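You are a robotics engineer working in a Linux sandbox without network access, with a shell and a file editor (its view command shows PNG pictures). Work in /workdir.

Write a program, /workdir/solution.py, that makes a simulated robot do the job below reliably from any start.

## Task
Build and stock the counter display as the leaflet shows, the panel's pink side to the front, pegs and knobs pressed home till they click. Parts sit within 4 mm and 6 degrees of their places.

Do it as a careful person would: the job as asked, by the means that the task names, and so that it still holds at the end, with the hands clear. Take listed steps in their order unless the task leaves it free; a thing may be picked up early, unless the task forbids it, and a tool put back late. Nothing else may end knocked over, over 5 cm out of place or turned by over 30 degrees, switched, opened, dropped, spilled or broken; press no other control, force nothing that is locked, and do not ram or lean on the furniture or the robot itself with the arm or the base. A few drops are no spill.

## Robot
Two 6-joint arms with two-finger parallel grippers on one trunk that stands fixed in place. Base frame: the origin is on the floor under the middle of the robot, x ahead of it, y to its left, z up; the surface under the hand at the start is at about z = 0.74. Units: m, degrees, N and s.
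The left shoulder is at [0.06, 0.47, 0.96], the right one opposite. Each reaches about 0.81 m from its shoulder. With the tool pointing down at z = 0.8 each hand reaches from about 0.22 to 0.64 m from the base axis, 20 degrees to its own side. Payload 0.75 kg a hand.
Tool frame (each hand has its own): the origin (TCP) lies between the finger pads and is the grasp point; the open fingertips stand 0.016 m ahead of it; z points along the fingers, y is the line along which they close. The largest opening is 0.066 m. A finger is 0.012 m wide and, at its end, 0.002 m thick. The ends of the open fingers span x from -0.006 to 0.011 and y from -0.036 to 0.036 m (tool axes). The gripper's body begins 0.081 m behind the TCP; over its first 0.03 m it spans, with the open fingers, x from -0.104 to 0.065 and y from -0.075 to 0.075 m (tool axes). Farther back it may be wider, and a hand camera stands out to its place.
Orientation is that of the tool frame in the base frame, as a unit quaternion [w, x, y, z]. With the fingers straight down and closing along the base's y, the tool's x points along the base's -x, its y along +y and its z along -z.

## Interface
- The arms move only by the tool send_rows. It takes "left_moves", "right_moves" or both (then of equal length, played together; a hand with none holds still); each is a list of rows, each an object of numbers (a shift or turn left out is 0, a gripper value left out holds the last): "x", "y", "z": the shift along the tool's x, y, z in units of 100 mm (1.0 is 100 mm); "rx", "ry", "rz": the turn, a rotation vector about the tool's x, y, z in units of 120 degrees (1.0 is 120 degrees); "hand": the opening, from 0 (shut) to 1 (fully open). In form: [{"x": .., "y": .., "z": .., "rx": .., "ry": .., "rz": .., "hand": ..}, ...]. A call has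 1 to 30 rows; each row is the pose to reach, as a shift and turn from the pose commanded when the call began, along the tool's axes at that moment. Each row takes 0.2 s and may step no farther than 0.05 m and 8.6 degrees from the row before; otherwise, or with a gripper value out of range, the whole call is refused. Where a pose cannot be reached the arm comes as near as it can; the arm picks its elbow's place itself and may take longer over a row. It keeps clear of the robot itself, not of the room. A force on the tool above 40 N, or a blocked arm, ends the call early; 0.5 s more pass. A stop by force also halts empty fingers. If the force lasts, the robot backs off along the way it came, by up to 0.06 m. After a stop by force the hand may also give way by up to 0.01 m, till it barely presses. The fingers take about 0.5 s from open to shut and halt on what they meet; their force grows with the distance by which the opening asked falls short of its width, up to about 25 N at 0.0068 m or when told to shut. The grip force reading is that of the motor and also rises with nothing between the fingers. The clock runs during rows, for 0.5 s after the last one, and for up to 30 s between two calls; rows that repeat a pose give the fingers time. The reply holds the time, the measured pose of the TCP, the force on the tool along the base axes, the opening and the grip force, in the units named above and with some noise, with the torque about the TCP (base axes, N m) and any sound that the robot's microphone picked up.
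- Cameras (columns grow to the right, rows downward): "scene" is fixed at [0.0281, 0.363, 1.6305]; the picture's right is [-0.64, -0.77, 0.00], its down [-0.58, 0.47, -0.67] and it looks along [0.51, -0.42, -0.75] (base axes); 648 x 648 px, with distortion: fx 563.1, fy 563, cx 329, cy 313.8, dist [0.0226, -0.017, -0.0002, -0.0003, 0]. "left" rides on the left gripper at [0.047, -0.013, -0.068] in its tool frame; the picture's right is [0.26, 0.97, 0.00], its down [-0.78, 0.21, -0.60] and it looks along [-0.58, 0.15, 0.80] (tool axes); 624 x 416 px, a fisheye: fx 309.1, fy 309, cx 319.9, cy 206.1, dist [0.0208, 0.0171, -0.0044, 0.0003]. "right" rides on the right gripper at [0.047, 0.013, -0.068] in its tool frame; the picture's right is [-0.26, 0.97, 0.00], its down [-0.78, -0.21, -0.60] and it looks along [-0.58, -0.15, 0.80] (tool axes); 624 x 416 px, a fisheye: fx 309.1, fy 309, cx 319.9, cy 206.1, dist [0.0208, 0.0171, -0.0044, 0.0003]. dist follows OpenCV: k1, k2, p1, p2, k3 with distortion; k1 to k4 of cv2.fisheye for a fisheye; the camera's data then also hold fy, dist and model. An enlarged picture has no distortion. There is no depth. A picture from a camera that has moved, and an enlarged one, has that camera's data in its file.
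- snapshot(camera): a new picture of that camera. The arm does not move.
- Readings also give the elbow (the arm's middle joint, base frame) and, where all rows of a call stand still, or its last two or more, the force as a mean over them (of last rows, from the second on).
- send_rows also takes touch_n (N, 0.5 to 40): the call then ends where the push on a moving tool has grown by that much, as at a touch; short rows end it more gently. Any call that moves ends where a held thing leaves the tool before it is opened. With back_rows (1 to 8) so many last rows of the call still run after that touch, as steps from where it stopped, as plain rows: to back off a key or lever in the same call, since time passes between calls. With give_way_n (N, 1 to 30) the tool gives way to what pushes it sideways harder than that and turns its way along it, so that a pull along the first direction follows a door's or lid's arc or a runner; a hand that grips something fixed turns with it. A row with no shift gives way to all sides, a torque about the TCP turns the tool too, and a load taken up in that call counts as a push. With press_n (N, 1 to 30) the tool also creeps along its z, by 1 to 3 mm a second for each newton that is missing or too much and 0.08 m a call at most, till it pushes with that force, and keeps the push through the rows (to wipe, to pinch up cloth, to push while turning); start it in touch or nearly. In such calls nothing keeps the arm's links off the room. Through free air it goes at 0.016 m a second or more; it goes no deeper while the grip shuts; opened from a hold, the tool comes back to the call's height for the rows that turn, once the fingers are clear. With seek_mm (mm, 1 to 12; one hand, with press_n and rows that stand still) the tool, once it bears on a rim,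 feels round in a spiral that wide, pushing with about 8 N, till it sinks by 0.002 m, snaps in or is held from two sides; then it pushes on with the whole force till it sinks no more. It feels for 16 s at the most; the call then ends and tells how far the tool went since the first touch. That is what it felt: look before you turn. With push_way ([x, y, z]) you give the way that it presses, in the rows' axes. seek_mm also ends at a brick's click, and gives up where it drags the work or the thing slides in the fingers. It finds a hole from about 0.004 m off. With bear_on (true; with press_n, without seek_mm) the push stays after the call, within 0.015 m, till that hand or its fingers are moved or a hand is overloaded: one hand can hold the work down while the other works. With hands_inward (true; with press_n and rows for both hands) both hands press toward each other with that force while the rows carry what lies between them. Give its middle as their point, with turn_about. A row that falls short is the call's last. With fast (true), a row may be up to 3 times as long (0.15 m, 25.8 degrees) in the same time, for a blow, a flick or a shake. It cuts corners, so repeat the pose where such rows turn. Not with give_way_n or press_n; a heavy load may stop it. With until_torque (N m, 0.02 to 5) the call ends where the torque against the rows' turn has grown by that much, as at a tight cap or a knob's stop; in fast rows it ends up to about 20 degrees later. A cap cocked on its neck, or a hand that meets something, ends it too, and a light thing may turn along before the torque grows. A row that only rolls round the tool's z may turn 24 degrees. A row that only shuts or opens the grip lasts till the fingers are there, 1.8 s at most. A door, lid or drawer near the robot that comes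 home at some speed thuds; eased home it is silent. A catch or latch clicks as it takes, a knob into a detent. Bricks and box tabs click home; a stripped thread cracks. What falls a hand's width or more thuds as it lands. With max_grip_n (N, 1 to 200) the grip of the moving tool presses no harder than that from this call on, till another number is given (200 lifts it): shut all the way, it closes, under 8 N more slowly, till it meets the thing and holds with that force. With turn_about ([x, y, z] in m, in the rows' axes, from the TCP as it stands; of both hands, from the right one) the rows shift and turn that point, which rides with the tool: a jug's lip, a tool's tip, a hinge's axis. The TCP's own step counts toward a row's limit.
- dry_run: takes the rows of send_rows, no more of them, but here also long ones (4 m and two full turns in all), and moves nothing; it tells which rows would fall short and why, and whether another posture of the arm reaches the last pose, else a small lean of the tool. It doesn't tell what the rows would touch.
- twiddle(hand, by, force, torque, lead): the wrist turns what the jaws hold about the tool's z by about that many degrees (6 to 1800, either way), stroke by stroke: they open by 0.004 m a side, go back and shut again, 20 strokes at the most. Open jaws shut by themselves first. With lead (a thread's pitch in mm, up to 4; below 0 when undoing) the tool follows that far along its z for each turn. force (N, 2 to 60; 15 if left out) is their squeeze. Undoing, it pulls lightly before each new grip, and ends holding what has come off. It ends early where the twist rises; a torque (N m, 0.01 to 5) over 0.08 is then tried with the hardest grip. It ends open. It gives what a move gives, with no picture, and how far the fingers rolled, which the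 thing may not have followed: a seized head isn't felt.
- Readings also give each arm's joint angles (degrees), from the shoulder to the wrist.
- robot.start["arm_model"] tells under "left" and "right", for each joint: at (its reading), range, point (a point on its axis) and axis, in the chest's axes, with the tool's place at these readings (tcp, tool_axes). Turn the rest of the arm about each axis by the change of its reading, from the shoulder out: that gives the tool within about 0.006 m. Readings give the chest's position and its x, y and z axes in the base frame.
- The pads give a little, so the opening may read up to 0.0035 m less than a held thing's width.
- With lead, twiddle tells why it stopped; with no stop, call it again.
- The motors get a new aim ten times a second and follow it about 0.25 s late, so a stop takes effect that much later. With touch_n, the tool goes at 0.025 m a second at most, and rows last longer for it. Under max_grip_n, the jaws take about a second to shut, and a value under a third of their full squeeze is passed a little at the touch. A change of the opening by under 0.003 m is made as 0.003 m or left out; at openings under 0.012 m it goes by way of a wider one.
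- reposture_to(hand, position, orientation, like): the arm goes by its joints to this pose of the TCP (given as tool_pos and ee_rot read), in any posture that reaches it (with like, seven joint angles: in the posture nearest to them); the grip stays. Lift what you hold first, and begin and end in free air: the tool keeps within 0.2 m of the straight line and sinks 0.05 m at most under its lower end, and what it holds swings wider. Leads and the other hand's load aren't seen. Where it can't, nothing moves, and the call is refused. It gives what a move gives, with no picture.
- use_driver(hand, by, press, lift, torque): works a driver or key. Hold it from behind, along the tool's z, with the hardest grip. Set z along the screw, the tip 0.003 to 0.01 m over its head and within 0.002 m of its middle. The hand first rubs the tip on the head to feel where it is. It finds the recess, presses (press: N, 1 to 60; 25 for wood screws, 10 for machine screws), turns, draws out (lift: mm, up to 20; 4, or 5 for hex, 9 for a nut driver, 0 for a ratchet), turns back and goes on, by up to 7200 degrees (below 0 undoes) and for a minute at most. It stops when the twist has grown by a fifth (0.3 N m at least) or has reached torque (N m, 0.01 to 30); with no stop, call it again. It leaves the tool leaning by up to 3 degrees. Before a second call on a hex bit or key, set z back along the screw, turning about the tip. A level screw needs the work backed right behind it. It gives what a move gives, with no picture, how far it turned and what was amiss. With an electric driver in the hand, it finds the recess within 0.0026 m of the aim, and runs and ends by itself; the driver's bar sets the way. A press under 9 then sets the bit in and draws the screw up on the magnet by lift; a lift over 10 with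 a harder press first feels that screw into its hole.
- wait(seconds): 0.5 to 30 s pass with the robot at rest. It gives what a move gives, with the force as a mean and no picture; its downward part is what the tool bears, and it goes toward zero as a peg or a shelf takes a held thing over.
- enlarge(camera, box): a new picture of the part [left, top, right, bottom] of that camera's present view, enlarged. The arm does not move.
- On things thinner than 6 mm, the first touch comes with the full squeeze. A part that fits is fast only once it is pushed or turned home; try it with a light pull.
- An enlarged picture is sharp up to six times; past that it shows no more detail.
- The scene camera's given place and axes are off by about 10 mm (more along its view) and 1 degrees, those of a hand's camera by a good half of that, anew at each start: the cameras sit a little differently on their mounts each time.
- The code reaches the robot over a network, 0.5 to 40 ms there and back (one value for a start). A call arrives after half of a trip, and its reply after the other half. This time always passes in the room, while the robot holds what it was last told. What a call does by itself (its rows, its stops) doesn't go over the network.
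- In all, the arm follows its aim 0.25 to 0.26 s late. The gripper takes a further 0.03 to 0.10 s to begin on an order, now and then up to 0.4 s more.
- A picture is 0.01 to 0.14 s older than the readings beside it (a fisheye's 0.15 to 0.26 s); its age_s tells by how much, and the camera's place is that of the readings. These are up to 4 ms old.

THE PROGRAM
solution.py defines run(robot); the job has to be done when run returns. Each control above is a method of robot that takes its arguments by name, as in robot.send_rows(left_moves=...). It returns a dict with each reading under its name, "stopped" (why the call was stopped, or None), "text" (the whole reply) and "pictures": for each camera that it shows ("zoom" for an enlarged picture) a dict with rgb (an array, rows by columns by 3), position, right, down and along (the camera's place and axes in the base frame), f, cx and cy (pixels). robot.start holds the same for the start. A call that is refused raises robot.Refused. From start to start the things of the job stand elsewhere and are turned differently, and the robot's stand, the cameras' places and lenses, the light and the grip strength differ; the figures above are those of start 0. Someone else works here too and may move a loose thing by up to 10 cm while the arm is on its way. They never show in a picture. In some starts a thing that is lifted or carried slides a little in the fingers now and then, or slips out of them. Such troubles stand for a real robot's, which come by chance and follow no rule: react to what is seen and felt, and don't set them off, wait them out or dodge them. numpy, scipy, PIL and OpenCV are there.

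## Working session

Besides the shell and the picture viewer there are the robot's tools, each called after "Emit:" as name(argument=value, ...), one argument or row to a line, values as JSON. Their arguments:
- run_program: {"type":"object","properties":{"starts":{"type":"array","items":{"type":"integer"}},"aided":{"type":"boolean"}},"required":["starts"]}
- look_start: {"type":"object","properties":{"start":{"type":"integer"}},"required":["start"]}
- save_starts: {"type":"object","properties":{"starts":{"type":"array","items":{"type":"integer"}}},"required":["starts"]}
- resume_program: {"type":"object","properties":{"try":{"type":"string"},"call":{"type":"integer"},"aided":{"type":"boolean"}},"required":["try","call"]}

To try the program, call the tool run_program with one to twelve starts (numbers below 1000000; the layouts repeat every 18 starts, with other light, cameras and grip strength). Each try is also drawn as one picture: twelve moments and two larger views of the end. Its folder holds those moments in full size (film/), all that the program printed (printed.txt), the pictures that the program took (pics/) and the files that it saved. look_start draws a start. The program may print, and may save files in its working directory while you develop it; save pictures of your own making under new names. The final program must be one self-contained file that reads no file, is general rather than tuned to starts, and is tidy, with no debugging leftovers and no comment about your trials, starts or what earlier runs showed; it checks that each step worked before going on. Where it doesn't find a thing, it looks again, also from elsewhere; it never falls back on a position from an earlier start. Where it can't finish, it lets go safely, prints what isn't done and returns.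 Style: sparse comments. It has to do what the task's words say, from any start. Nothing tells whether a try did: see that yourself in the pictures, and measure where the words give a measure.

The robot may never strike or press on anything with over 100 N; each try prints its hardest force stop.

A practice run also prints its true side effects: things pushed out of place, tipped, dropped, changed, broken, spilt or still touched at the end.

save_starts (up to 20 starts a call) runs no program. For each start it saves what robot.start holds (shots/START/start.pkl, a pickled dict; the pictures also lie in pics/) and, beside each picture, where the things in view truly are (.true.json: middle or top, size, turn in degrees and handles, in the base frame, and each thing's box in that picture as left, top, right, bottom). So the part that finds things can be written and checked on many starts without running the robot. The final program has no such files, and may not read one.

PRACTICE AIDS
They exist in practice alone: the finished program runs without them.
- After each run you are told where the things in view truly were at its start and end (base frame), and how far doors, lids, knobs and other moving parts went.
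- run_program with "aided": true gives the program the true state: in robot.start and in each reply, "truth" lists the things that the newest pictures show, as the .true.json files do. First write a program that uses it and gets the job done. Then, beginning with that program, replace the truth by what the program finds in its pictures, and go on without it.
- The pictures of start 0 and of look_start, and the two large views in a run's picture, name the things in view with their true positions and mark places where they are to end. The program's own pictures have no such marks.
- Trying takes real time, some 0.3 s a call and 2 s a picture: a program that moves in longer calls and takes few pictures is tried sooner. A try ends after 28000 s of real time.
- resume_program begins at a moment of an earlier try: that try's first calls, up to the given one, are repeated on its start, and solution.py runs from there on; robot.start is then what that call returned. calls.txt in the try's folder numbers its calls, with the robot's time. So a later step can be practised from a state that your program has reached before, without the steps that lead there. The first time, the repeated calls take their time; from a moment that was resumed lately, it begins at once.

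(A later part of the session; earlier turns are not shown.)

```bash
cd /workdir; ls; wc -l src/*.py; cat solution.py; ls dev; ls runs | tail -20
```

```text
__pycache__
data
dev
final.py
l
lg
mont.py
pics
py
runs
shots
solution.py
src
src_066
src_067
src_068
src_070
st
start0
tab.py
v
   288 src/01_math.py
   119 src/02_parts.py
   228 src/03_vision.py
    95 src/04_belief.py
   161 src/05_arm.py
   282 src/06_motion.py
   228 src/07_looking.py
   300 src/08_finding.py
   182 src/09_handling.py
   266 src/10_base.py
   287 src/11_mating.py
   390 src/12_build.py
  2826 total
import sys; sys.path.insert(0,'/workdir/dev')
from harness import *
def run(robot):
    w=begin(robot,Builder);lib.TRIES=5
    print(steps(w,w.steps()))
__pycache__
an0.py
an1.py
an2.py
an3.py
an4.py
c1.py
d1.py
d2.py
d3.py
d4.py
d5.py
d6.py
d7.py
d8.py
d9.py
dry.py
e1.py
ed.py
f1.py
f2.py
f3.py
h1.py
h2.py
harness.py
k0.py
k2.py
k3.py
kn.py
lib.py
lint.py
log.py
m0.py
m1.py
m2.py
m3.py
m4.py
mk.py
mv.py
off.py
p1.py
p2.py
p3.py
p4.py
p5.py
p6.py
r1.py
r2.py
r3.py
r4.py
r5.py
s1.py
t1.py
t10.py
t11.py
t2.py
t3.py
t4.py
t5.py
t6.py
t7.py
t8.py
t9.py
u1.py
u2.py
u3.py
u4.py
u5.py
u6.py
v1.py
v2.py
v3.py
v4.py
069_start57
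069_start59
069_start60
069_start61
069_start62
069_start64
069_start66
070_start51
070_start52
070_start53
070_start54
070_start56
070_start57
070_start59
070_start60
070_start61
070_start62
070_start64
070_start66
dryfail0.pkl
```

```bash
cd /workdir; cat dev/harness.py; cat dev/u1.py; cat dev/mk.py; ls data | head -50
```

```text
from lib import *
import lib,os,traceback
from log import Logged
def fmt(v,k=1): return '['+' '.join('%.*f'%(k,x) for x in np.ravel(v))+']'
def twist(t): return fmt(t[:3]/MM)+fmt(t[3:]/DEG)
lib.fmt=fmt;lib.twist=twist
def dev(cls):
    class Dev(cls):
        quiet=False
        def identify(s,*a,**k):
            s.quiet=True
            try: return cls.identify(s,*a,**k)
            finally: s.quiet=False
        def survey(s):
            s.kept=[]
            try: return cls.survey(s)
            finally:
                if not os.path.exists('sv.pkl'): pickle.dump((s.robot.start,[None,None]+s.kept),open('sv.pkl','wb'))
                s.kept=None
        def picture(s,camera,*a):
            p=cls.picture(s,camera,*a)
            if getattr(s,'kept',None) is not None and len(s.kept)<10: s.kept.append((camera.name,p,Shot(None,None,s.arms).stance))
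            return p
        def find_all(s,shots):
            cls.find_all(s,shots)
            if any(b.lost for b in s.things): s.robot.note('missing:',[b.name for b in s.things if b.lost])
        def send(s,arm,commands,hand=None,**o):
            import inspect
            q0,c0=arm.joints,arm.refine(arm.joints,arm.command);r=cls.send(s,arm,commands,hand,**o)
            with open('moves.pkl','ab') as f: pickle.dump((s.robot.n+s.robot.before,arm.side,[x.function for x in inspect.stack(0)[1:4]],q0,c0,np.array(commands),arm.joints,arm.weight(arm.joints),r,arm.load and arm.load.name,arm.drift,arm.stick),f)
            return r
        def study(s,shot,body,least=.5):
            if s.quiet: return cls.study(s,shot,body,least)
            before=inv(shot.camera.pose)@body.pose;got=[];old=lib.match
            def spy(*a):
                r=old(*a);got.append(r);return r
            lib.match=spy
            try: r=cls.study(s,shot,body,least)
            finally: lib.match=old
            n=s.robot.n+s.robot.before;os.makedirs('ov',exist_ok=True)
            if not hasattr(shot,'im'): shot.im=(np.clip(shot.view.rgb,0,1)[...,::-1]**.8*255).astype(np.uint8).copy();shot.name='ov/%04d_%03d_%s.jpg'%(n,len(os.listdir('ov')),shot.camera.name[0])
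            if got and got[0]:
                sg=got[0][5];k=shot.view.focal[0]/sg.view.focal[0]
                for u,g in zip((sg.pixels+.5)*k-.5,sg.good):
                    cv2.circle(shot.im,(int(round(u[0])),int(round(u[1]))),1,(0,255,0) if g>.4 else (0,0,255),-1)
                s.robot.note('   see',shot.name[3:-4],body.name,'%.2f %d'%r,twist(got[0][4]))
            else: s.robot.note('   see',shot.name[3:-4],body.name,'out of sight')
            cv2.imwrite(shot.name,shot.im,[cv2.IMWRITE_JPEG_QUALITY,92]);return r
    return Dev
def checkpoint(job,name):
    r=job.robot;job.robot=None;c=job.__class__;job.__class__=Finder
    for k,v in job.lenses.items():
        v.rgb=v.hsv=v.likeness=v.colour=None
    with open(name+'.pkl','wb') as f: pickle.dump((job,r.n+r.before),f)
    job.robot=r;job.__class__=c;r.note('CHECKPOINT',name,r.n+r.before)
def reshape(job):
    fresh={'base':base_shape,'panel':panel_shape,'header':header_shape,'post':post_shape,'peg':peg_shape,'knob':knob_shape if job.knobs[0].parent else ball_shape}
    for b in job.things:
        kind=b.name.split()[-1]
        ball=b.shape.roughness>.0007
        b.shape=(BALL if ball else knob_shape()) if kind=='knob' else fresh[kind]() if kind in fresh else (card_shape if kind=='card' else tub_shape)(b.name.split()[0]);b.beads=b.shape.beads()
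    for b in job.things+job.fixtures: b.kind=b.name.split()[-1]
    job.base_brought=job.base_brought or job.base_placed(1.3)
    for b in job.things:
        if not hasattr(b,'origin'): b.origin,b.lost=b.pose,False
    for a in job.arms:
        a.palm=palm_beads(a.sign)
        for k,v in (('stick',np.zeros(6)),('way_out',None),('opening',.04),('held_width',a.width)):
            if not hasattr(a,k): setattr(a,k,v)
    for b in job.fixtures: b.shape.shiny=False
    for b,n in zip(job.fixtures,('sheet rack','post rack','card rack','peg rack','knob rack')):
        if b.name=='rack': b.name=n
        if b.name=='peg rack': b.shape=rack_shape(84,13,12)
    if job.panel.parent is None and job.panel.position[0]>.7 and abs(job.panel.pose[0,2]+.03)>.03:
        h=job.header.pose;job.panel.put(standing(*apply(h,(0,.053,0))[:2],h[2,3]-.05,bearing(h[:3,0]))@turn(2*DEG*X)@pose(.132*Z),level(1,.3,.5,.5),job.header);job.panel.attach(None)
    if hasattr(job,'prepare'): job.prepare()
def begin(robot,cls,resume=None):
    robot=Logged(robot);lib.print=robot.note;cls=dev(cls)
    if resume is None: return cls(robot)
    job,n=pickle.load(open('/workdir/runs/'+resume+'.pkl','rb'));job.__class__=cls;job.robot=robot;robot.before=n;robot.n=0
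    reshape(job);return job
def where(job,bodies=None):
    print(' '.join('%s%s'%(b.name[:5],np.round(b.position,3).tolist()) for b in bodies or job.things).replace(', ',','))
def gather(job,arm,target,dirs,radii,bodies,out,near=.11,far=.2):
    for d in dirs:
        d=unit(d)
        try: job.travel(arm,job.vantage(arm,[target],lambda ways:8*ways@d,near,far,skip=bodies),hand=OPENING)
        except Trouble as e: print(e);continue
        for r in radii:
            p=job.picture(arm.camera,None if r is None else target,r)
            out.append((p,job.gains[arm.side],[inv(arm.camera.pose)@b.pose for b in bodies],arm.camera.pose))
    return out

def which(robot,names):
    """the checkpoint whose joints are those of this start"""
    def far(n):
        job=pickle.load(open('/workdir/runs/'+n+'.pkl','rb'))[0]
        return sum(abs(np.delete(robot.start[a.side+'_joint angles'],2)*DEG*a.mirror-a.joints).sum() for a in job.arms)
    return min(names,key=far)
def steps(job,todo):
    for name,f,*a in todo:
        name=name.replace(' ','');job.robot.note('STEP',name,'t=%s'%job.robot.last.get('t'),time.strftime('%H:%M:%S'))
        try: job.persist(f,*a)
        except Exception:
            job.robot.note(traceback.format_exc());print('FAILED',name,traceback.format_exc().splitlines()[-1]);return False
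        checkpoint(job,name)
    return True
def remaining(job,after):
    todo=job.steps();return todo[[t[0].replace(' ','') for t in todo].index(after.split('/')[-1])+1:]
def peeking(w):
    def tr(name):
        p=w.robot.snapshot(camera='scene');return str([[v for k,v in t.items() if k in('centre','yaw','tilt','foot_top_z')] for t in p.get('truth',[]) if name in t['name']])
    w.__class__.peek=lambda s,name:tr(name)
from off import *
import lib
lib.print=lambda *a:None
k=int(sys.argv[1])
w,shots=load(k,Builder)
from harness import fmt,twist
lib.fmt=fmt;lib.twist=twist;lib.print=lambda *a:print(k,*a);t=time.time()
for arm in w.arms: w.calibrate(arm,[s for s in shots if s.camera is arm.camera])
lib.print=lambda *a:None
w.find_all(shots)
out=[k,[b.name for b in w.things if b.lost],[b.name[:4] for b in w.fixtures]]
r=w.fixtures[-1];print(*out,np.round(r.position-w.fixtures[1].position,3),round(bearing(r.pose[:3,0])/DEG))
for v in w.lenses.values(): v.rgb=v.hsv=v.likeness=v.colour=None
"""concatenates src into the self-contained program"""
import glob,re,sys
s=''.join(open(f).read() for f in sorted(glob.glob('/workdir/src/*.py')))
def cut(pattern,n=None):
    global s
    s,k=re.subn(pattern,'',s)
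    assert k and (n is None or k==n),(pattern,k)
cut(r'    def report\(self.*\n.*\n\n',1)
cut(r' *print\("(  >|LEG|GRASP).*\n')
cut(r' *self\.report\(.*\n')
cut(r' *self\.index = keep\n',1)
cut(r' *sight\.good = good\n',1)
assert s.count('good.sum(), twist, sight')==1
s=s.replace('good.sum(), twist, sight','good.sum()')
compile(s,'solution.py','exec')
assert not re.search(r'\bfmt\(|\btwist\(|peek|report',s)
open(sys.argv[1],'w').write(s)
print(len(s.splitlines()),'lines',len(s),'chars; longest',max(map(len,s.splitlines())))
cal_10208.pkl
cal_10438.pkl
cam3.npy
ctl0.pkl
ctl_10113.pkl
ctl_10281.pkl
grip.pkl
grip0.pkl
hys.pkl
hys2.pkl
loc2.pkl
loc_10208.pkl
loc_10438.pkl
o.txt
pegcases.pkl
pnp.pkl
post.pkl
ramp.pkl
ramp2.pkl
ramp3.pkl
sv_0.pkl
sv_1.pkl
sv_11.pkl
sv_14.pkl
sv_16.pkl
sv_18.pkl
sv_20.pkl
sv_21.pkl
sv_23.pkl
sv_24.pkl
sv_26.pkl
sv_28.pkl
sv_30.pkl
sv_36.pkl
sv_37.pkl
sv_4.pkl
sv_40.pkl
sv_43.pkl
sv_45.pkl
sv_47.pkl
sv_49.pkl
sv_50.pkl
sv_51.pkl
sv_52.pkl
sv_53.pkl
sv_54.pkl
sv_56.pkl
sv_57.pkl
sv_59.pkl
sv_6.pkl
```

```bash
cd /workdir; cat src/04_belief.py src/05_arm.py src/06_motion.py
```

```text
# ---------------------------------------------------------------- what is believed

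class Belief:
    """One Gaussian over small corrections to every uncertain pose and joint."""

    def __init__(self, size=216):
        self.cov = np.zeros((size, size))
        self.members = []

    def enrol(self, member, count):
        first = self.members[-1].slot.stop if self.members else 0
        self.members.append(member)
        return slice(first, first + count)

    def reset(self, slot, cov):
        self.cov[slot], self.cov[:, slot] = 0, 0
        self.cov[slot, slot] = cov

    def rewrite(self, slot, rows):
        self.cov[slot] = rows @ self.cov
        self.cov[:, slot] = self.cov @ rows.T

    def learn(self, rows, info, pull, floor):
        shared = self.cov @ rows.T
        gain = shared @ np.linalg.inv(np.eye(len(rows)) + info @ (rows @ shared + floor))
        self.cov -= gain @ info @ shared.T
        self.cov = (self.cov + self.cov.T) / 2
        step = gain @ pull
        for member in self.members:
            member.correct(step[member.slot])

    def save(self):
        return self.cov.copy(), [(member, dict(vars(member))) for member in self.members]

    def restore(self, saved):
        self.cov = saved[0].copy()
        for member, state in saved[1]:
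            vars(member).update(state)


class Body:
    """An uncertain pose, given in the room or in another body."""

    def __init__(self, belief, name, shape=None):
        self.belief, self.name, self.kind, self.shape = belief, name, name.split()[-1], shape
        self.slot = belief.enrol(self, 6)
        self.parent, self.local, self.known = None, np.eye(4), False
        self.origin, self.lost = None, True  # where it was first found, and whether it has to be looked for
        self.beads = shape.beads() if shape else None

    @property
    def pose(self):
        return self.parent.pose @ self.local if self.parent else self.local

    @property
    def position(self):
        return self.pose[:3, 3]

    def rides_on(self, other):
        return self.parent is other or isinstance(self.parent, Body) and self.parent.rides_on(other)

    def correct(self, step):
        if step.any():
            self.local = self.local @ nudge(step)

    def slope(self):
        """How this body's twist in the room follows the belief's corrections."""
        rows = self.parent.slope() if self.parent else np.zeros((6, len(self.belief.cov)))
        rows[:, self.slot] += adjoint(self.pose)
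        return rows

    def slope_from(self, other):
        return adjoint(inv(self.pose)) @ (self.slope() - (other.slope() if other else 0))

    def put(self, place, cov, parent=None, about=None):
        """Starts afresh at a pose in the room; cov is given in the frame `about`."""
        self.parent, self.known = parent, True
        self.local = inv(parent.pose) @ place if parent else place
        self.belief.reset(self.slot, 0)
        self.loosen(cov, about)

    def loosen(self, cov, about=None):
        carry = np.eye(6) if about is None else adjoint(inv(self.pose) @ about)
        self.belief.cov[self.slot, self.slot] += carry @ cov @ carry.T

    def attach(self, parent):
        place = self.pose
        self.belief.rewrite(self.slot, self.slope_from(parent))
        self.parent, self.local = parent, inv(parent.pose) @ place if parent else place

    def doubt(self, other, point=(0, 0, 0)):
        """The covariance of a point of this body against another body, in the room's axes."""
        rows = self.pose[:3, :3] @ (adjoint(inv(pose(point))) @ self.slope_from(other))[:3]
        return rows @ self.belief.cov @ rows.T

# ---------------------------------------------------------------- an arm

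UPPER, FOREARM, HAND = np.array([0.05955, 0, 0.3]), 0.3, 0.2
LIMITS = np.array([[-170, -100, 12, -165, 10, -170], [170, 68, 170, 165, 122, 170]]) * DEG
SAG = np.array([0, 1.44, 0.7, 5, 3.2, 5]) * DEG
FRICTION = np.array([0.13, 0.47, 0.35, 0.15, 0.2, 0.18]) * DEG
LOAD_FRICTION = np.array([0, 0.66, 0.1, 0, 0, 0]) * DEG
STIFFNESS = np.array([200, 200, 400, 56, 88, 56])
WANDER = variances(0.5, 0.12)
OPENING = 0.066
FINGER = finger_beads()


def leeway(q):
    """How far joints are from their limits, and from folding the gripper against the forearm."""
    folded = np.maximum(103 * DEG - q[..., 4], 100 * DEG - abs(q[..., 5]))
    return np.minimum(np.minimum(q - LIMITS[0], LIMITS[1] - q).min(-1), folded)


class Arm:
    """Kinematics and their errors. Joint angles are the motors' own unless they are called true."""

    def __init__(self, belief, side, start):
        self.belief, self.side, self.sign = belief, side, 1 if side == "left" else -1
        self.mirror = np.array([self.sign, 1, 1, self.sign, 1, self.sign])
        self.shoulder = np.add(start["arm_model"][side]["point"][1], start["chest position"])
        self.slot = belief.enrol(self, 15)
        self.errors = np.zeros(15)  # each joint's offset, its give under weight, and the shoulder's shift
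        belief.reset(self.slot, np.diag(np.r_[np.array([0.9, 0.4, 0.4, 3, 1.5, 3, 0, 0.3, 0.5, 4, 4, 4]) * DEG,
                                              [5 * MM] * 3] ** 2))
        self.palm = palm_beads(self.sign)
        self.load, self.held_width, self.opening, self.way_out = None, 0.0, OPENING, None
        self.read(start)
        self.command = self.flange(self.joints)
        self.drift, self.stick = np.zeros(6), np.zeros(6)  # what is learnt of the joints' sag and friction
        self.calls = np.inf  # since the commanded pose was last known for sure
        self.tool, self.camera = Body(belief, side + " tool"), Body(belief, side)
        self.tool.put(self.pose, WANDER, self)
        self.mount = inv(self.command) @ camera_pose(start["pictures"][side])
        self.camera.put(self.tool.pose @ self.mount, variances(np.array([4.5, 4.5, 9]), 0.45), self.tool)

    def read(self, reply):
        w, x, y, z = reply[self.side + "_ee_rot"]
        reading = pose(reply[self.side + "_tool_pos"], Rotation.from_quat([x, y, z, w]).as_matrix())
        angles = np.delete(reply[self.side + "_joint angles"], 2) * DEG * self.mirror
        reading[:3, :3] = between(reading, self.flange(angles), [0.4])[0, :3, :3]
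        self.joints = self.refine(angles, reading)
        self.width = reply[self.side + "_grip_width"]
        self.wrench = np.r_[reply[self.side + "_wrist_force"], reply[self.side + "_torque"]]

    def refine(self, joints, reading):
        """The joints near the given ones that lead to a pose that was read."""
        for _ in range(2):
            now = self.flange(joints)
            miss = np.r_[(reading - now)[:3, 3], rotvec(reading[:3, :3] @ now[:3, :3].T)]
            slope = self.jacobian(joints)
            joints = joints + np.linalg.solve(slope.T @ slope + 1e-5 * np.eye(6), slope.T @ miss)
        return joints

    def chain(self, q):
        """The points and directions of the six axes, and the tool's pose."""
        r1 = spin(2, -q[..., 0])
        r2 = r1 @ spin(1, q[..., 1])
        r3 = r2 @ spin(1, q[..., 2])
        r5 = r3 @ spin(2, -q[..., 3]) @ spin(1, q[..., 4])
        elbow = self.shoulder + r2 @ UPPER
        wrist = elbow + FOREARM * r3[..., 2]
        shoulder = np.broadcast_to(self.shoulder, elbow.shape)
        points = np.stack([shoulder, shoulder, elbow, wrist, wrist, wrist], -2)
        axes = np.stack([-r1[..., 2], r1[..., 1], r1[..., 1], -r3[..., 2], r5[..., 1], -r5[..., 2]], -2)
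        return points, axes, pose(wrist + HAND * r5[..., 2], r5 @ spin(2, -q[..., 5]))

    def flange(self, q):
        return self.chain(q)[2]

    def jacobian(self, q, point=None):
        points, axes, tool = self.chain(q)
        return np.vstack([np.cross(axes, (tool[:3, 3] if point is None else point) - points).T, axes.T])

    def weight(self, q):
        """The torque of the arm's own weight about each joint, in a measure of its own."""
        points, axes, tool = self.chain(q)
        masses = (points[..., 2, :], 1.0, 2), (points[..., 3, :], 0.7, 5), (apply(tool, (-0.012, 0, -0.12)), 1.0, 6)
        return sum(mass * (np.arange(6) < n) * (axes * np.cross(at[..., None, :] - points, -Z)).sum(-1)
                   for at, mass, n in masses)

    def true(self, q):
        return q + self.errors[:6] + self.errors[6:12] * self.weight(q)

    @property
    def pose(self):
        return shifted(self.flange(self.true(self.joints)), self.errors[12:])

    def slope(self):
        rows = np.zeros((6, len(self.belief.cov)))
        turns = self.jacobian(self.true(self.joints), -self.errors[12:])
        rows[:, self.slot] = np.hstack([turns, turns * self.weight(self.joints), np.eye(6, 3)])
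        return rows

    def correct(self, step):
        self.errors = self.errors + step

    def wander(self, since):
        """Lets the part of the tool's error that no joint explains change with the way gone."""
        keep = np.exp(-abs(self.joints - since).sum() / 1.2)
        self.belief.rewrite(self.tool.slot, keep * np.eye(len(self.belief.cov))[self.tool.slot])
        self.tool.local = nudge(keep * offset(np.eye(4), self.tool.local))
        self.tool.loosen((1 - keep ** 2) * WANDER)

    def tool_at(self, q):
        return shifted(self.flange(self.true(q)), self.errors[12:]) @ self.tool.local

    def solve(self, goal):
        """The joints that bring the tool to its true poses, and the slack (reachable if positive)."""
        goal = goal @ inv(self.tool.local)
        way = goal[..., :3, 3] - HAND * goal[..., :3, 2] - self.shoulder - self.errors[12:]
        upper, crank, span = norm(UPPER), np.arctan2(UPPER[0], UPPER[2]), norm(way)
        bend = np.arccos(np.clip((span ** 2 - upper ** 2 - FOREARM ** 2) / (2 * upper * FOREARM), -1, 1))
        q1, q3 = -bearing(way), bend + crank
        q2 = np.arctan2(norm(way[..., :2]), way[..., 2]) - crank \
            - np.arctan2(FOREARM * np.sin(bend), upper + FOREARM * np.cos(bend))
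        r = spin(1, -q2 - q3) @ spin(2, q1) @ goal[..., :3, :3]
        true = np.stack([q1, q2, q3, -bearing(r[..., :2, 2]), np.arccos(np.clip(r[..., 2, 2], -1, 1)),
                         -np.arctan2(r[..., 2, 1], -r[..., 2, 0])], -1)
        q = 2 * true - self.true(true)
        return q, np.minimum(leeway(q), (upper + FOREARM - 0.002 - span) / 0.06)

    def play(self, q):
        return FRICTION + self.stick + LOAD_FRICTION * abs(self.weight(q))

    def rest(self, q):
        """The command under which the joints stay at q without leaning on their friction."""
        return q - SAG * self.weight(q) + self.drift

    def give(self, q, force):
        """What the command has to add for the tool to push with a force, and a torque if one follows it."""
        return self.jacobian(q)[:len(force)].T @ force / STIFFNESS

    def guess_command(self):
        """Takes the commanded pose to be what the motors' torques tell."""
        self.command, self.calls = self.flange(self.rest(self.joints) - self.give(self.joints, self.wrench)), np.inf

    def hand_beads(self, width):
        finger = FINGER + [0, width / 2, 0, 0]
        return np.vstack([finger, finger * [1, -1, 1, 1], self.palm])

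    def beads(self, q, width=None, load=None):
        """Centres and radii of spheres that fill the arm and, if given, spheres that ride on the tool."""
        points, _, tool = self.chain(self.true(q))
        hand = self.hand_beads(self.width if width is None else width)
        hand = hand if load is None else np.vstack([hand, load])
        shoulder, elbow, wrist = (points[..., k:k + 1, :] for k in (1, 2, 3))
        links = [shoulder + np.linspace(0, 1, 5)[:, None] * (elbow - shoulder),
                 elbow + np.linspace(0.12, 0.9, 8)[:, None] * (wrist - elbow)]
        centres = np.concatenate(links + [apply(tool @ self.tool.local, hand[:, :3])], -2)
        return centres + self.errors[12:], np.r_[0.07, 0.06, 0.06, 0.065, 0.05, [0.038] * 8, hand[:, 3]]

    def load_beads(self):
        if self.load:
            return np.column_stack([apply(self.load.local, self.load.beads[:, :3]), self.load.beads[:, 3]])

# ---------------------------------------------------------------- moving

EFFORT = np.array([0.55, 0.5, 0.4, 0.2, 0.22, 0.14])  # metres of way that a radian of each joint counts for
HARDLY = np.array([0.02, 0.03, 0.04, 0.2, 0.08, 0.2]) * DEG
MARGIN = 0.022
STRETCHED = 46 * DEG
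PLATFORM_X, PLATFORM_Z = 0.185, 0.84
PLATFORM = Solid(grid((-1, PLATFORM_X), (-1, 1), (0, PLATFORM_Z)))  # what the robot stands on


def eased(length):
    """Shares of a way that is `length` full steps long, slow at both ends."""
    steps = np.r_[0.5, np.ones(max(0, int(np.ceil(length - 1.45)))), 0.6, 0.27, 0.1]
    return np.cumsum(steps) / steps.sum()


def strides(poses, step, turn_step):
    """The length of each move between poses, in steps of the given sizes."""
    turns = norm(rotvec(np.swapaxes(poses[:-1, :3, :3], 1, 2) @ poses[1:, :3, :3]))
    return np.maximum(norm(np.diff(poses[:, :3, 3], axis=0)) / step, turns / turn_step)


class Mover:
    """Drives the arms and keeps them off what is known of the room."""

    def __init__(self, robot):
        self.robot = robot
        self.belief = Belief()
        self.left, self.right = self.arms = [Arm(self.belief, side, robot.start) for side in ("left", "right")]
        self.things, self.fixtures = [], []
        self.heard = ""

    def other(self, arm):
        return self.right if arm is self.left else self.left

    # ------------------------------------------------------------ clearance

    def obstacles(self, skip=()):
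        return [(body.shape, body.pose) for body in self.things + self.fixtures if body.known and body not in skip]

    def gaps(self, centres, radii, skip=(), arm=None, most=0.05, floor=TABLE):
        """For each set of spheres, its smallest gap to the room and to the given arm."""
        points = centres.reshape(-1, 3)
        sizes = np.broadcast_to(radii, centres.shape[:-1]).ravel()
        x, _, z = points.T
        gap = np.minimum(np.minimum(z - floor, np.maximum(x - PLATFORM_X, z - PLATFORM_Z)) - sizes, most)

        def within(low, high):
            near = np.flatnonzero((z < high[2] + sizes + most) & (z > low[2] - sizes - most))
            reach = (sizes[near] + most)[:, None]
            return near[((points[near] > low - reach) & (points[near] < high + reach)).all(1)]

        for shape, place in self.obstacles(skip):
            corners = apply(place, np.vstack([solid.corners for solid in shape.solids]))
            near = within(corners.min(0), corners.max(0))
            if len(near):
                gap[near] = np.minimum(gap[near], shape.distance(apply(inv(place), points[near])) - sizes[near])
        if arm:
            theirs, their_radii = arm.beads(arm.joints)
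            for part in np.array_split(np.arange(len(theirs)), [5, 13]):
                reach = their_radii[part, None]
                near = within((theirs[part] - reach).min(0), (theirs[part] + reach).max(0))
                if len(near):
                    apart = (cdist(points[near], theirs[part]) - their_radii[part]).min(1)
                    gap[near] = np.minimum(gap[near], apart - sizes[near] - 0.008)
        return gap.reshape(centres.shape[:-1]).min(-1)

    def clearance(self, arm, q, width=None, load=None, skip=(), alone=False):
        centres, radii = arm.beads(q, width, load)
        return self.gaps(centres, radii, [*skip, arm.load], None if alone else self.other(arm))

    def route(self, arm, goal, width):
        """Corner points of a free way in joint space, if one is found."""
        ends = np.array([arm.joints, goal])
        load = arm.load_beads()
        room = self.clearance(arm, ends, width, load)
        tools = arm.tool_at(ends)

        def reach(a, b):
            """How far the straight way from a to b is free."""
            q = np.linspace(a, b, int(norm((b - a) * EFFORT) / 0.012) + 2)
            gone = cdist(arm.tool_at(q)[:, :3, 3], tools[:, :3, 3])
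            needed = np.minimum((room - 0.002 + 0.25 * gone).min(1), MARGIN)
            free = (leeway(q) > min(0, leeway(ends).min() - 0.01)) & (self.clearance(arm, q, width, load) >= needed)
            return b if free.all() else q[max(0, int(0.8 * (free.argmin() - 1)))]

        def grow(tree, towards):
            nearest = tree[norm((np.array([way[-1] for way in tree]) - towards) * EFFORT).argmin()]
            tree.append(nearest + [reach(nearest[-1], towards)])
            return tree[-1]

        def length(way):
            return norm(np.diff(way, axis=0) * EFFORT).sum() + 0.05 * len(way)

        if reach(ends[0], goal) is goal:
            return [goal]
        trees, found = [[[ends[0]]], [[ends[1]]]], []
        for k in range(500):
            up, back, inward = RNG.uniform(0, (0.25, 0.1, 0.1)) * RNG.uniform(0.2, 1)
            tool = tools[k % 2]
            aside = shifted(tool, up * Z - back * tool[:3, 2] + inward * unit((arm.shoulder - tool[:3, 3]) * [1, 1, 0]))
            drawn = ends[0] + RNG.uniform(0, 1, 6) * (ends[1] - ends[0]) + RNG.normal(size=6) * 0.3 - (0, 0.3, 0.1, 0, 0, 0)
            first = grow(trees[k % 2], arm.solve(aside)[0] if k < 8 or k % 6 < 2 else drawn)
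            second = grow(trees[1 - k % 2], first[-1])
            if second[-1] is first[-1]:
                found.append((first + second[-2::-1])[::1 - 2 * (k % 2)])
            if found and k > 16:
                break
        else:
            return None
        way = min(found, key=length)
        for _ in range(12 * len(way)):
            i, j = np.sort(RNG.choice(len(way) - 1, 2, replace=False)) if len(way) > 2 else (0, 0)
            a, b = (way[k] + share * (way[k + 1] - way[k]) for k, share in ((i, RNG.choice((0, 0, 0.5))), (j, RNG.choice((1, 1, 0.5)))))
            shorter = [corner for corner, _ in itertools.groupby(map(tuple, np.round(way[:i + 1] + [a, b] + way[j + 1:], 9)))]
            if length(shorter) < length(way) - 1e-6 and reach(a, b) is b:
                way = list(np.array(shorter))
        return way[1:]

    # ------------------------------------------------------------ commands

    def take(self, reply):
        for arm in self.arms:
            before = arm.joints
            arm.read(reply)
            arm.wander(before)
        self.heard += reply["text"]

    def send(self, arm, commands, hand=None, **options):
        """Plays joint commands as rows. Returns whether they all ran."""
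        poses = [arm.command]
        for goal in arm.flange(np.array(commands)):
            n = int(strides(np.array([poses[-1], goal]), 0.049, 8.4 * DEG)[0]) + 1
            poses += list(between(poses[-1], goal, np.arange(1, n + 1) / n))
        while len(poses) > 1:
            twists = np.array([offset(poses[0], goal) for goal in poses[1:31]])
            twists = twists[:np.argmax(np.r_[norm(twists[:, 3:]) > 160 * DEG, True])]
            rows = [dict(zip(("x", "y", "z", "rx", "ry", "rz"), map(float, np.r_[t[:3] * 10, t[3:] / (120 * DEG)])))
                    for t in twists]
            if hand is not None:
                rows[0]["hand"] = float(np.clip(hand / OPENING, 0, 1))
            reply = self.robot.send_rows(**{arm.side + "_moves": rows}, **options)
            self.take(reply)
            poses = poses[len(rows):]
            arm.command, arm.calls = poses[0], arm.calls + 1
            if reply["stopped"] or "stopped in row" in reply["text"]:
                for either in self.arms:
                    either.command, either.calls = either.flange(either.rest(either.joints)), np.inf
                return False
            if "out of reach" in reply["text"]:
                arm.guess_command()
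                return False
        return True

    def follow(self, arm, path, force=None, hand=None, rest=False):
        """Leads the joints along a path, ahead of their sag and friction."""
        path = np.array(path)
        start, way = arm.joints, np.zeros(6)
        commands = []
        forces = np.broadcast_to(np.zeros(3) if force is None else force, (len(path), np.shape(force)[-1] if np.ndim(force) else 3))
        for before, q, push in zip([start, *path], path, forces):
            way = np.where(abs(q - before) > 2e-5, np.sign(q - before), way)
            commands.append(arm.rest(q) + way * arm.play(q) + arm.give(q, push))
        done = self.send(arm, commands + commands[-1:] + [arm.rest(path[-1])] * rest, hand)
        if done and force is None:
            moved = abs(path[-1] - path[max(-len(path), -5)]) > 0.8 * DEG
            arm.drift = arm.drift + 0.4 * moved * np.clip(path[-1] - arm.joints, -0.6 * DEG, 0.6 * DEG)
        return done

    def resume(self, arm):
        """Makes the commanded pose known again."""
        goal = arm.flange(arm.rest(arm.joints) - arm.drift)
        x, y, z, w = Rotation.from_matrix(goal[:3, :3]).as_quat()
        try:
            self.take(self.robot.reposture_to(hand=arm.side, position=goal[:3, 3].tolist(), orientation=[w, x, y, z],
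                                              like=np.insert(arm.joints * arm.mirror / DEG, 2, 0).tolist()))
        except self.robot.Refused:
            return
        arm.command, arm.drift, arm.calls = goal, np.zeros(6), 0

    def draw_in(self, arm):
        """Bends an outstretched elbow. Friction feigns a great force there, unless shoulder and elbow move in turn."""
        bend = STRETCHED - arm.joints[2]
        steps = arm.joints + bend * np.array([[0, 0, 0, 0, 0, 0], [0, -0.7, 0, 0, 0, 0], [0, -0.7, 1, 0, 0, 0]])
        wrists = arm.chain(arm.true(steps))[0][:, 3]
        steps[1:, 3:] = arm.solve(shifted(arm.tool.pose, wrists[1:] - wrists[0]))[0][:, 3:]
        path = np.vstack([a + eased(bend / (3 * DEG))[:, None] * (b - a) for a, b in zip(steps, steps[1:])])
        room = self.clearance(arm, np.vstack([arm.joints, path]), None, arm.load_beads())
        if leeway(path).min() > 0 and room.min() > min(room[0] - 0.002, MARGIN):
            self.follow(arm, path)

    def travel(self, arm, goal, hand=None, way_made=True):
        """Goes round the obstacles to a pose or to joint angles. Empty fingers narrow before it, or widen after it."""
        hand = arm.width if hand is None or arm.load else hand
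        width = min(hand, arm.width)
        if np.ndim(goal) == 2:
            goal, slack = arm.solve(goal)
            if slack < -0.03:
                raise Trouble(f"out of the {arm.side} arm's reach")
        for _ in range(4):
            if arm.joints[2] < min(STRETCHED - 4 * DEG, goal[2] - 10 * DEG):
                self.draw_in(arm)
            if arm.calls > 15:
                self.resume(arm)
            way, path = self.route(arm, goal, width), [arm.joints]
            if not way and not self.other(arm).load and way_made:
                self.park(self.other(arm), False)
                way = self.route(arm, goal, width)
            if not way:
                raise Trouble(f"no free way for the {arm.side} arm")
            for corner in way:
                poses = arm.flange(np.linspace(path[-1], corner, 20))
                length = max(19 * strides(poses, 0.043, 7.5 * DEG).max(), abs(corner - path[-1]).max() / (9 * DEG))
                path += list(path[-1] + eased(length)[:, None] * (corner - path[-1]))
            if self.follow(arm, path[1:], hand=hand if width < arm.width else None, rest=True):
                if hand > width + 0.003:
                    self.grip(arm, hand)
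                return
            self.check_hold(arm)
            if arm.joints[2] > STRETCHED + 5 * DEG:
                break
        raise Trouble(f"the {arm.side} arm was stopped on its way")

    def line(self, arm, goal, step=0.012, force=None):
        """Moves the tool straight to a true pose, with a force behind it if one is given."""
        start = arm.tool.pose
        length = strides(np.array([start, goal]), step, min(step / 0.18, 7 * DEG))[0]
        path, slack = arm.solve(between(start, goal, eased(length)))
        if slack[-1] < -0.12:
            raise Trouble(f"out of the {arm.side} arm's reach")
        return self.follow(arm, path, force)

    def ease(self, arm, goal, step=0.003, force=np.zeros(3), learn=0.15):
        """A short, exact move. Joints that hardly have to turn keep their command; the others' misses are noted."""
        start, q = arm.joints, arm.solve(goal)[0]
        way = np.sign(q - start) * (abs(q - start) > HARDLY)
        first, last = (np.where(way.astype(bool) | force.any(), arm.rest(k) + way * arm.play(k) + arm.give(k, force),
                                arm.refine(start, arm.command)) for k in (start, q))
        shares = eased(norm((goal - arm.tool.pose)[:3, 3]) / step)
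        done = self.send(arm, first + shares[1:, None] * (last - first))
        miss = learn * abs(way) * np.clip(q - arm.joints, -0.5 * DEG, 0.5 * DEG)
        arm.drift, arm.stick = arm.drift + miss, np.clip(arm.stick + way * miss, -0.7 * FRICTION, FRICTION)
        return done

    def settle(self, arm, goal, point=(0, 0, 0), tolerance=0.6 * MM, lean=0.7 * DEG, tries=8, loose=None):
        """Corrects the tool till a point of it is where `goal` has it; along `loose` it matters less."""
        stretch = np.eye(3) - (0 if loose is None else 0.7 * np.outer(loose, loose))
        for _ in range(tries):
            q, now = arm.joints, arm.tool.pose
            miss, tilt = stretch @ (apply(goal, point) - apply(now, point)), rotvec(goal[:3, :3] @ now[:3, :3].T)
            if norm(miss) < tolerance and norm(tilt) < lean:
                return True
            slope = arm.jacobian(arm.true(q), apply(now, point) - arm.errors[12:])
            weight = 0.6 * tolerance / lean
            rows = np.vstack([stretch @ slope[:3], weight * slope[3:]])
            wish = np.r_[miss, weight * tilt * (norm(tilt) > 0.6 * lean)]
            step = np.linalg.solve(rows.T @ rows + np.diag([1e-5, 1e-3, 1e-5, 2e-3, 2e-3, 1e-4]), rows.T @ wish)
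            step *= abs(step) * norm(rows.T) > 0.25 * tolerance
            held = arm.refine(q, arm.command) - arm.rest(q)
            edge = np.sign(step) * arm.play(q)
            held = np.where((edge - held) * step > 0, held + 0.85 * (edge - held), held)
            if not self.send(arm, [arm.rest(q) + held + step] * 2):
                break
        return False

    def grip(self, arm, width, force=None):
        options = {} if force is None else {"max_grip_n": force}
        self.send(arm, [arm.refine(arm.joints, arm.command)], width, **options)

    def check_hold(self, arm):
        if arm.load and (arm.width < arm.held_width - 0.0035 or arm.width < 0.0003):
            part, arm.load = arm.load, None
            part.attach(None)
            raise Lost(part)

    def relax(self, arm):
        """Takes the push off the tool."""
        self.send(arm, [arm.rest(arm.joints)] * 2)

    def park(self, arm, way_made=True):
        self.travel(arm, aim((0.27, 0.45 * arm.sign, 1.07), 0, 5 * DEG), way_made=way_made)
```

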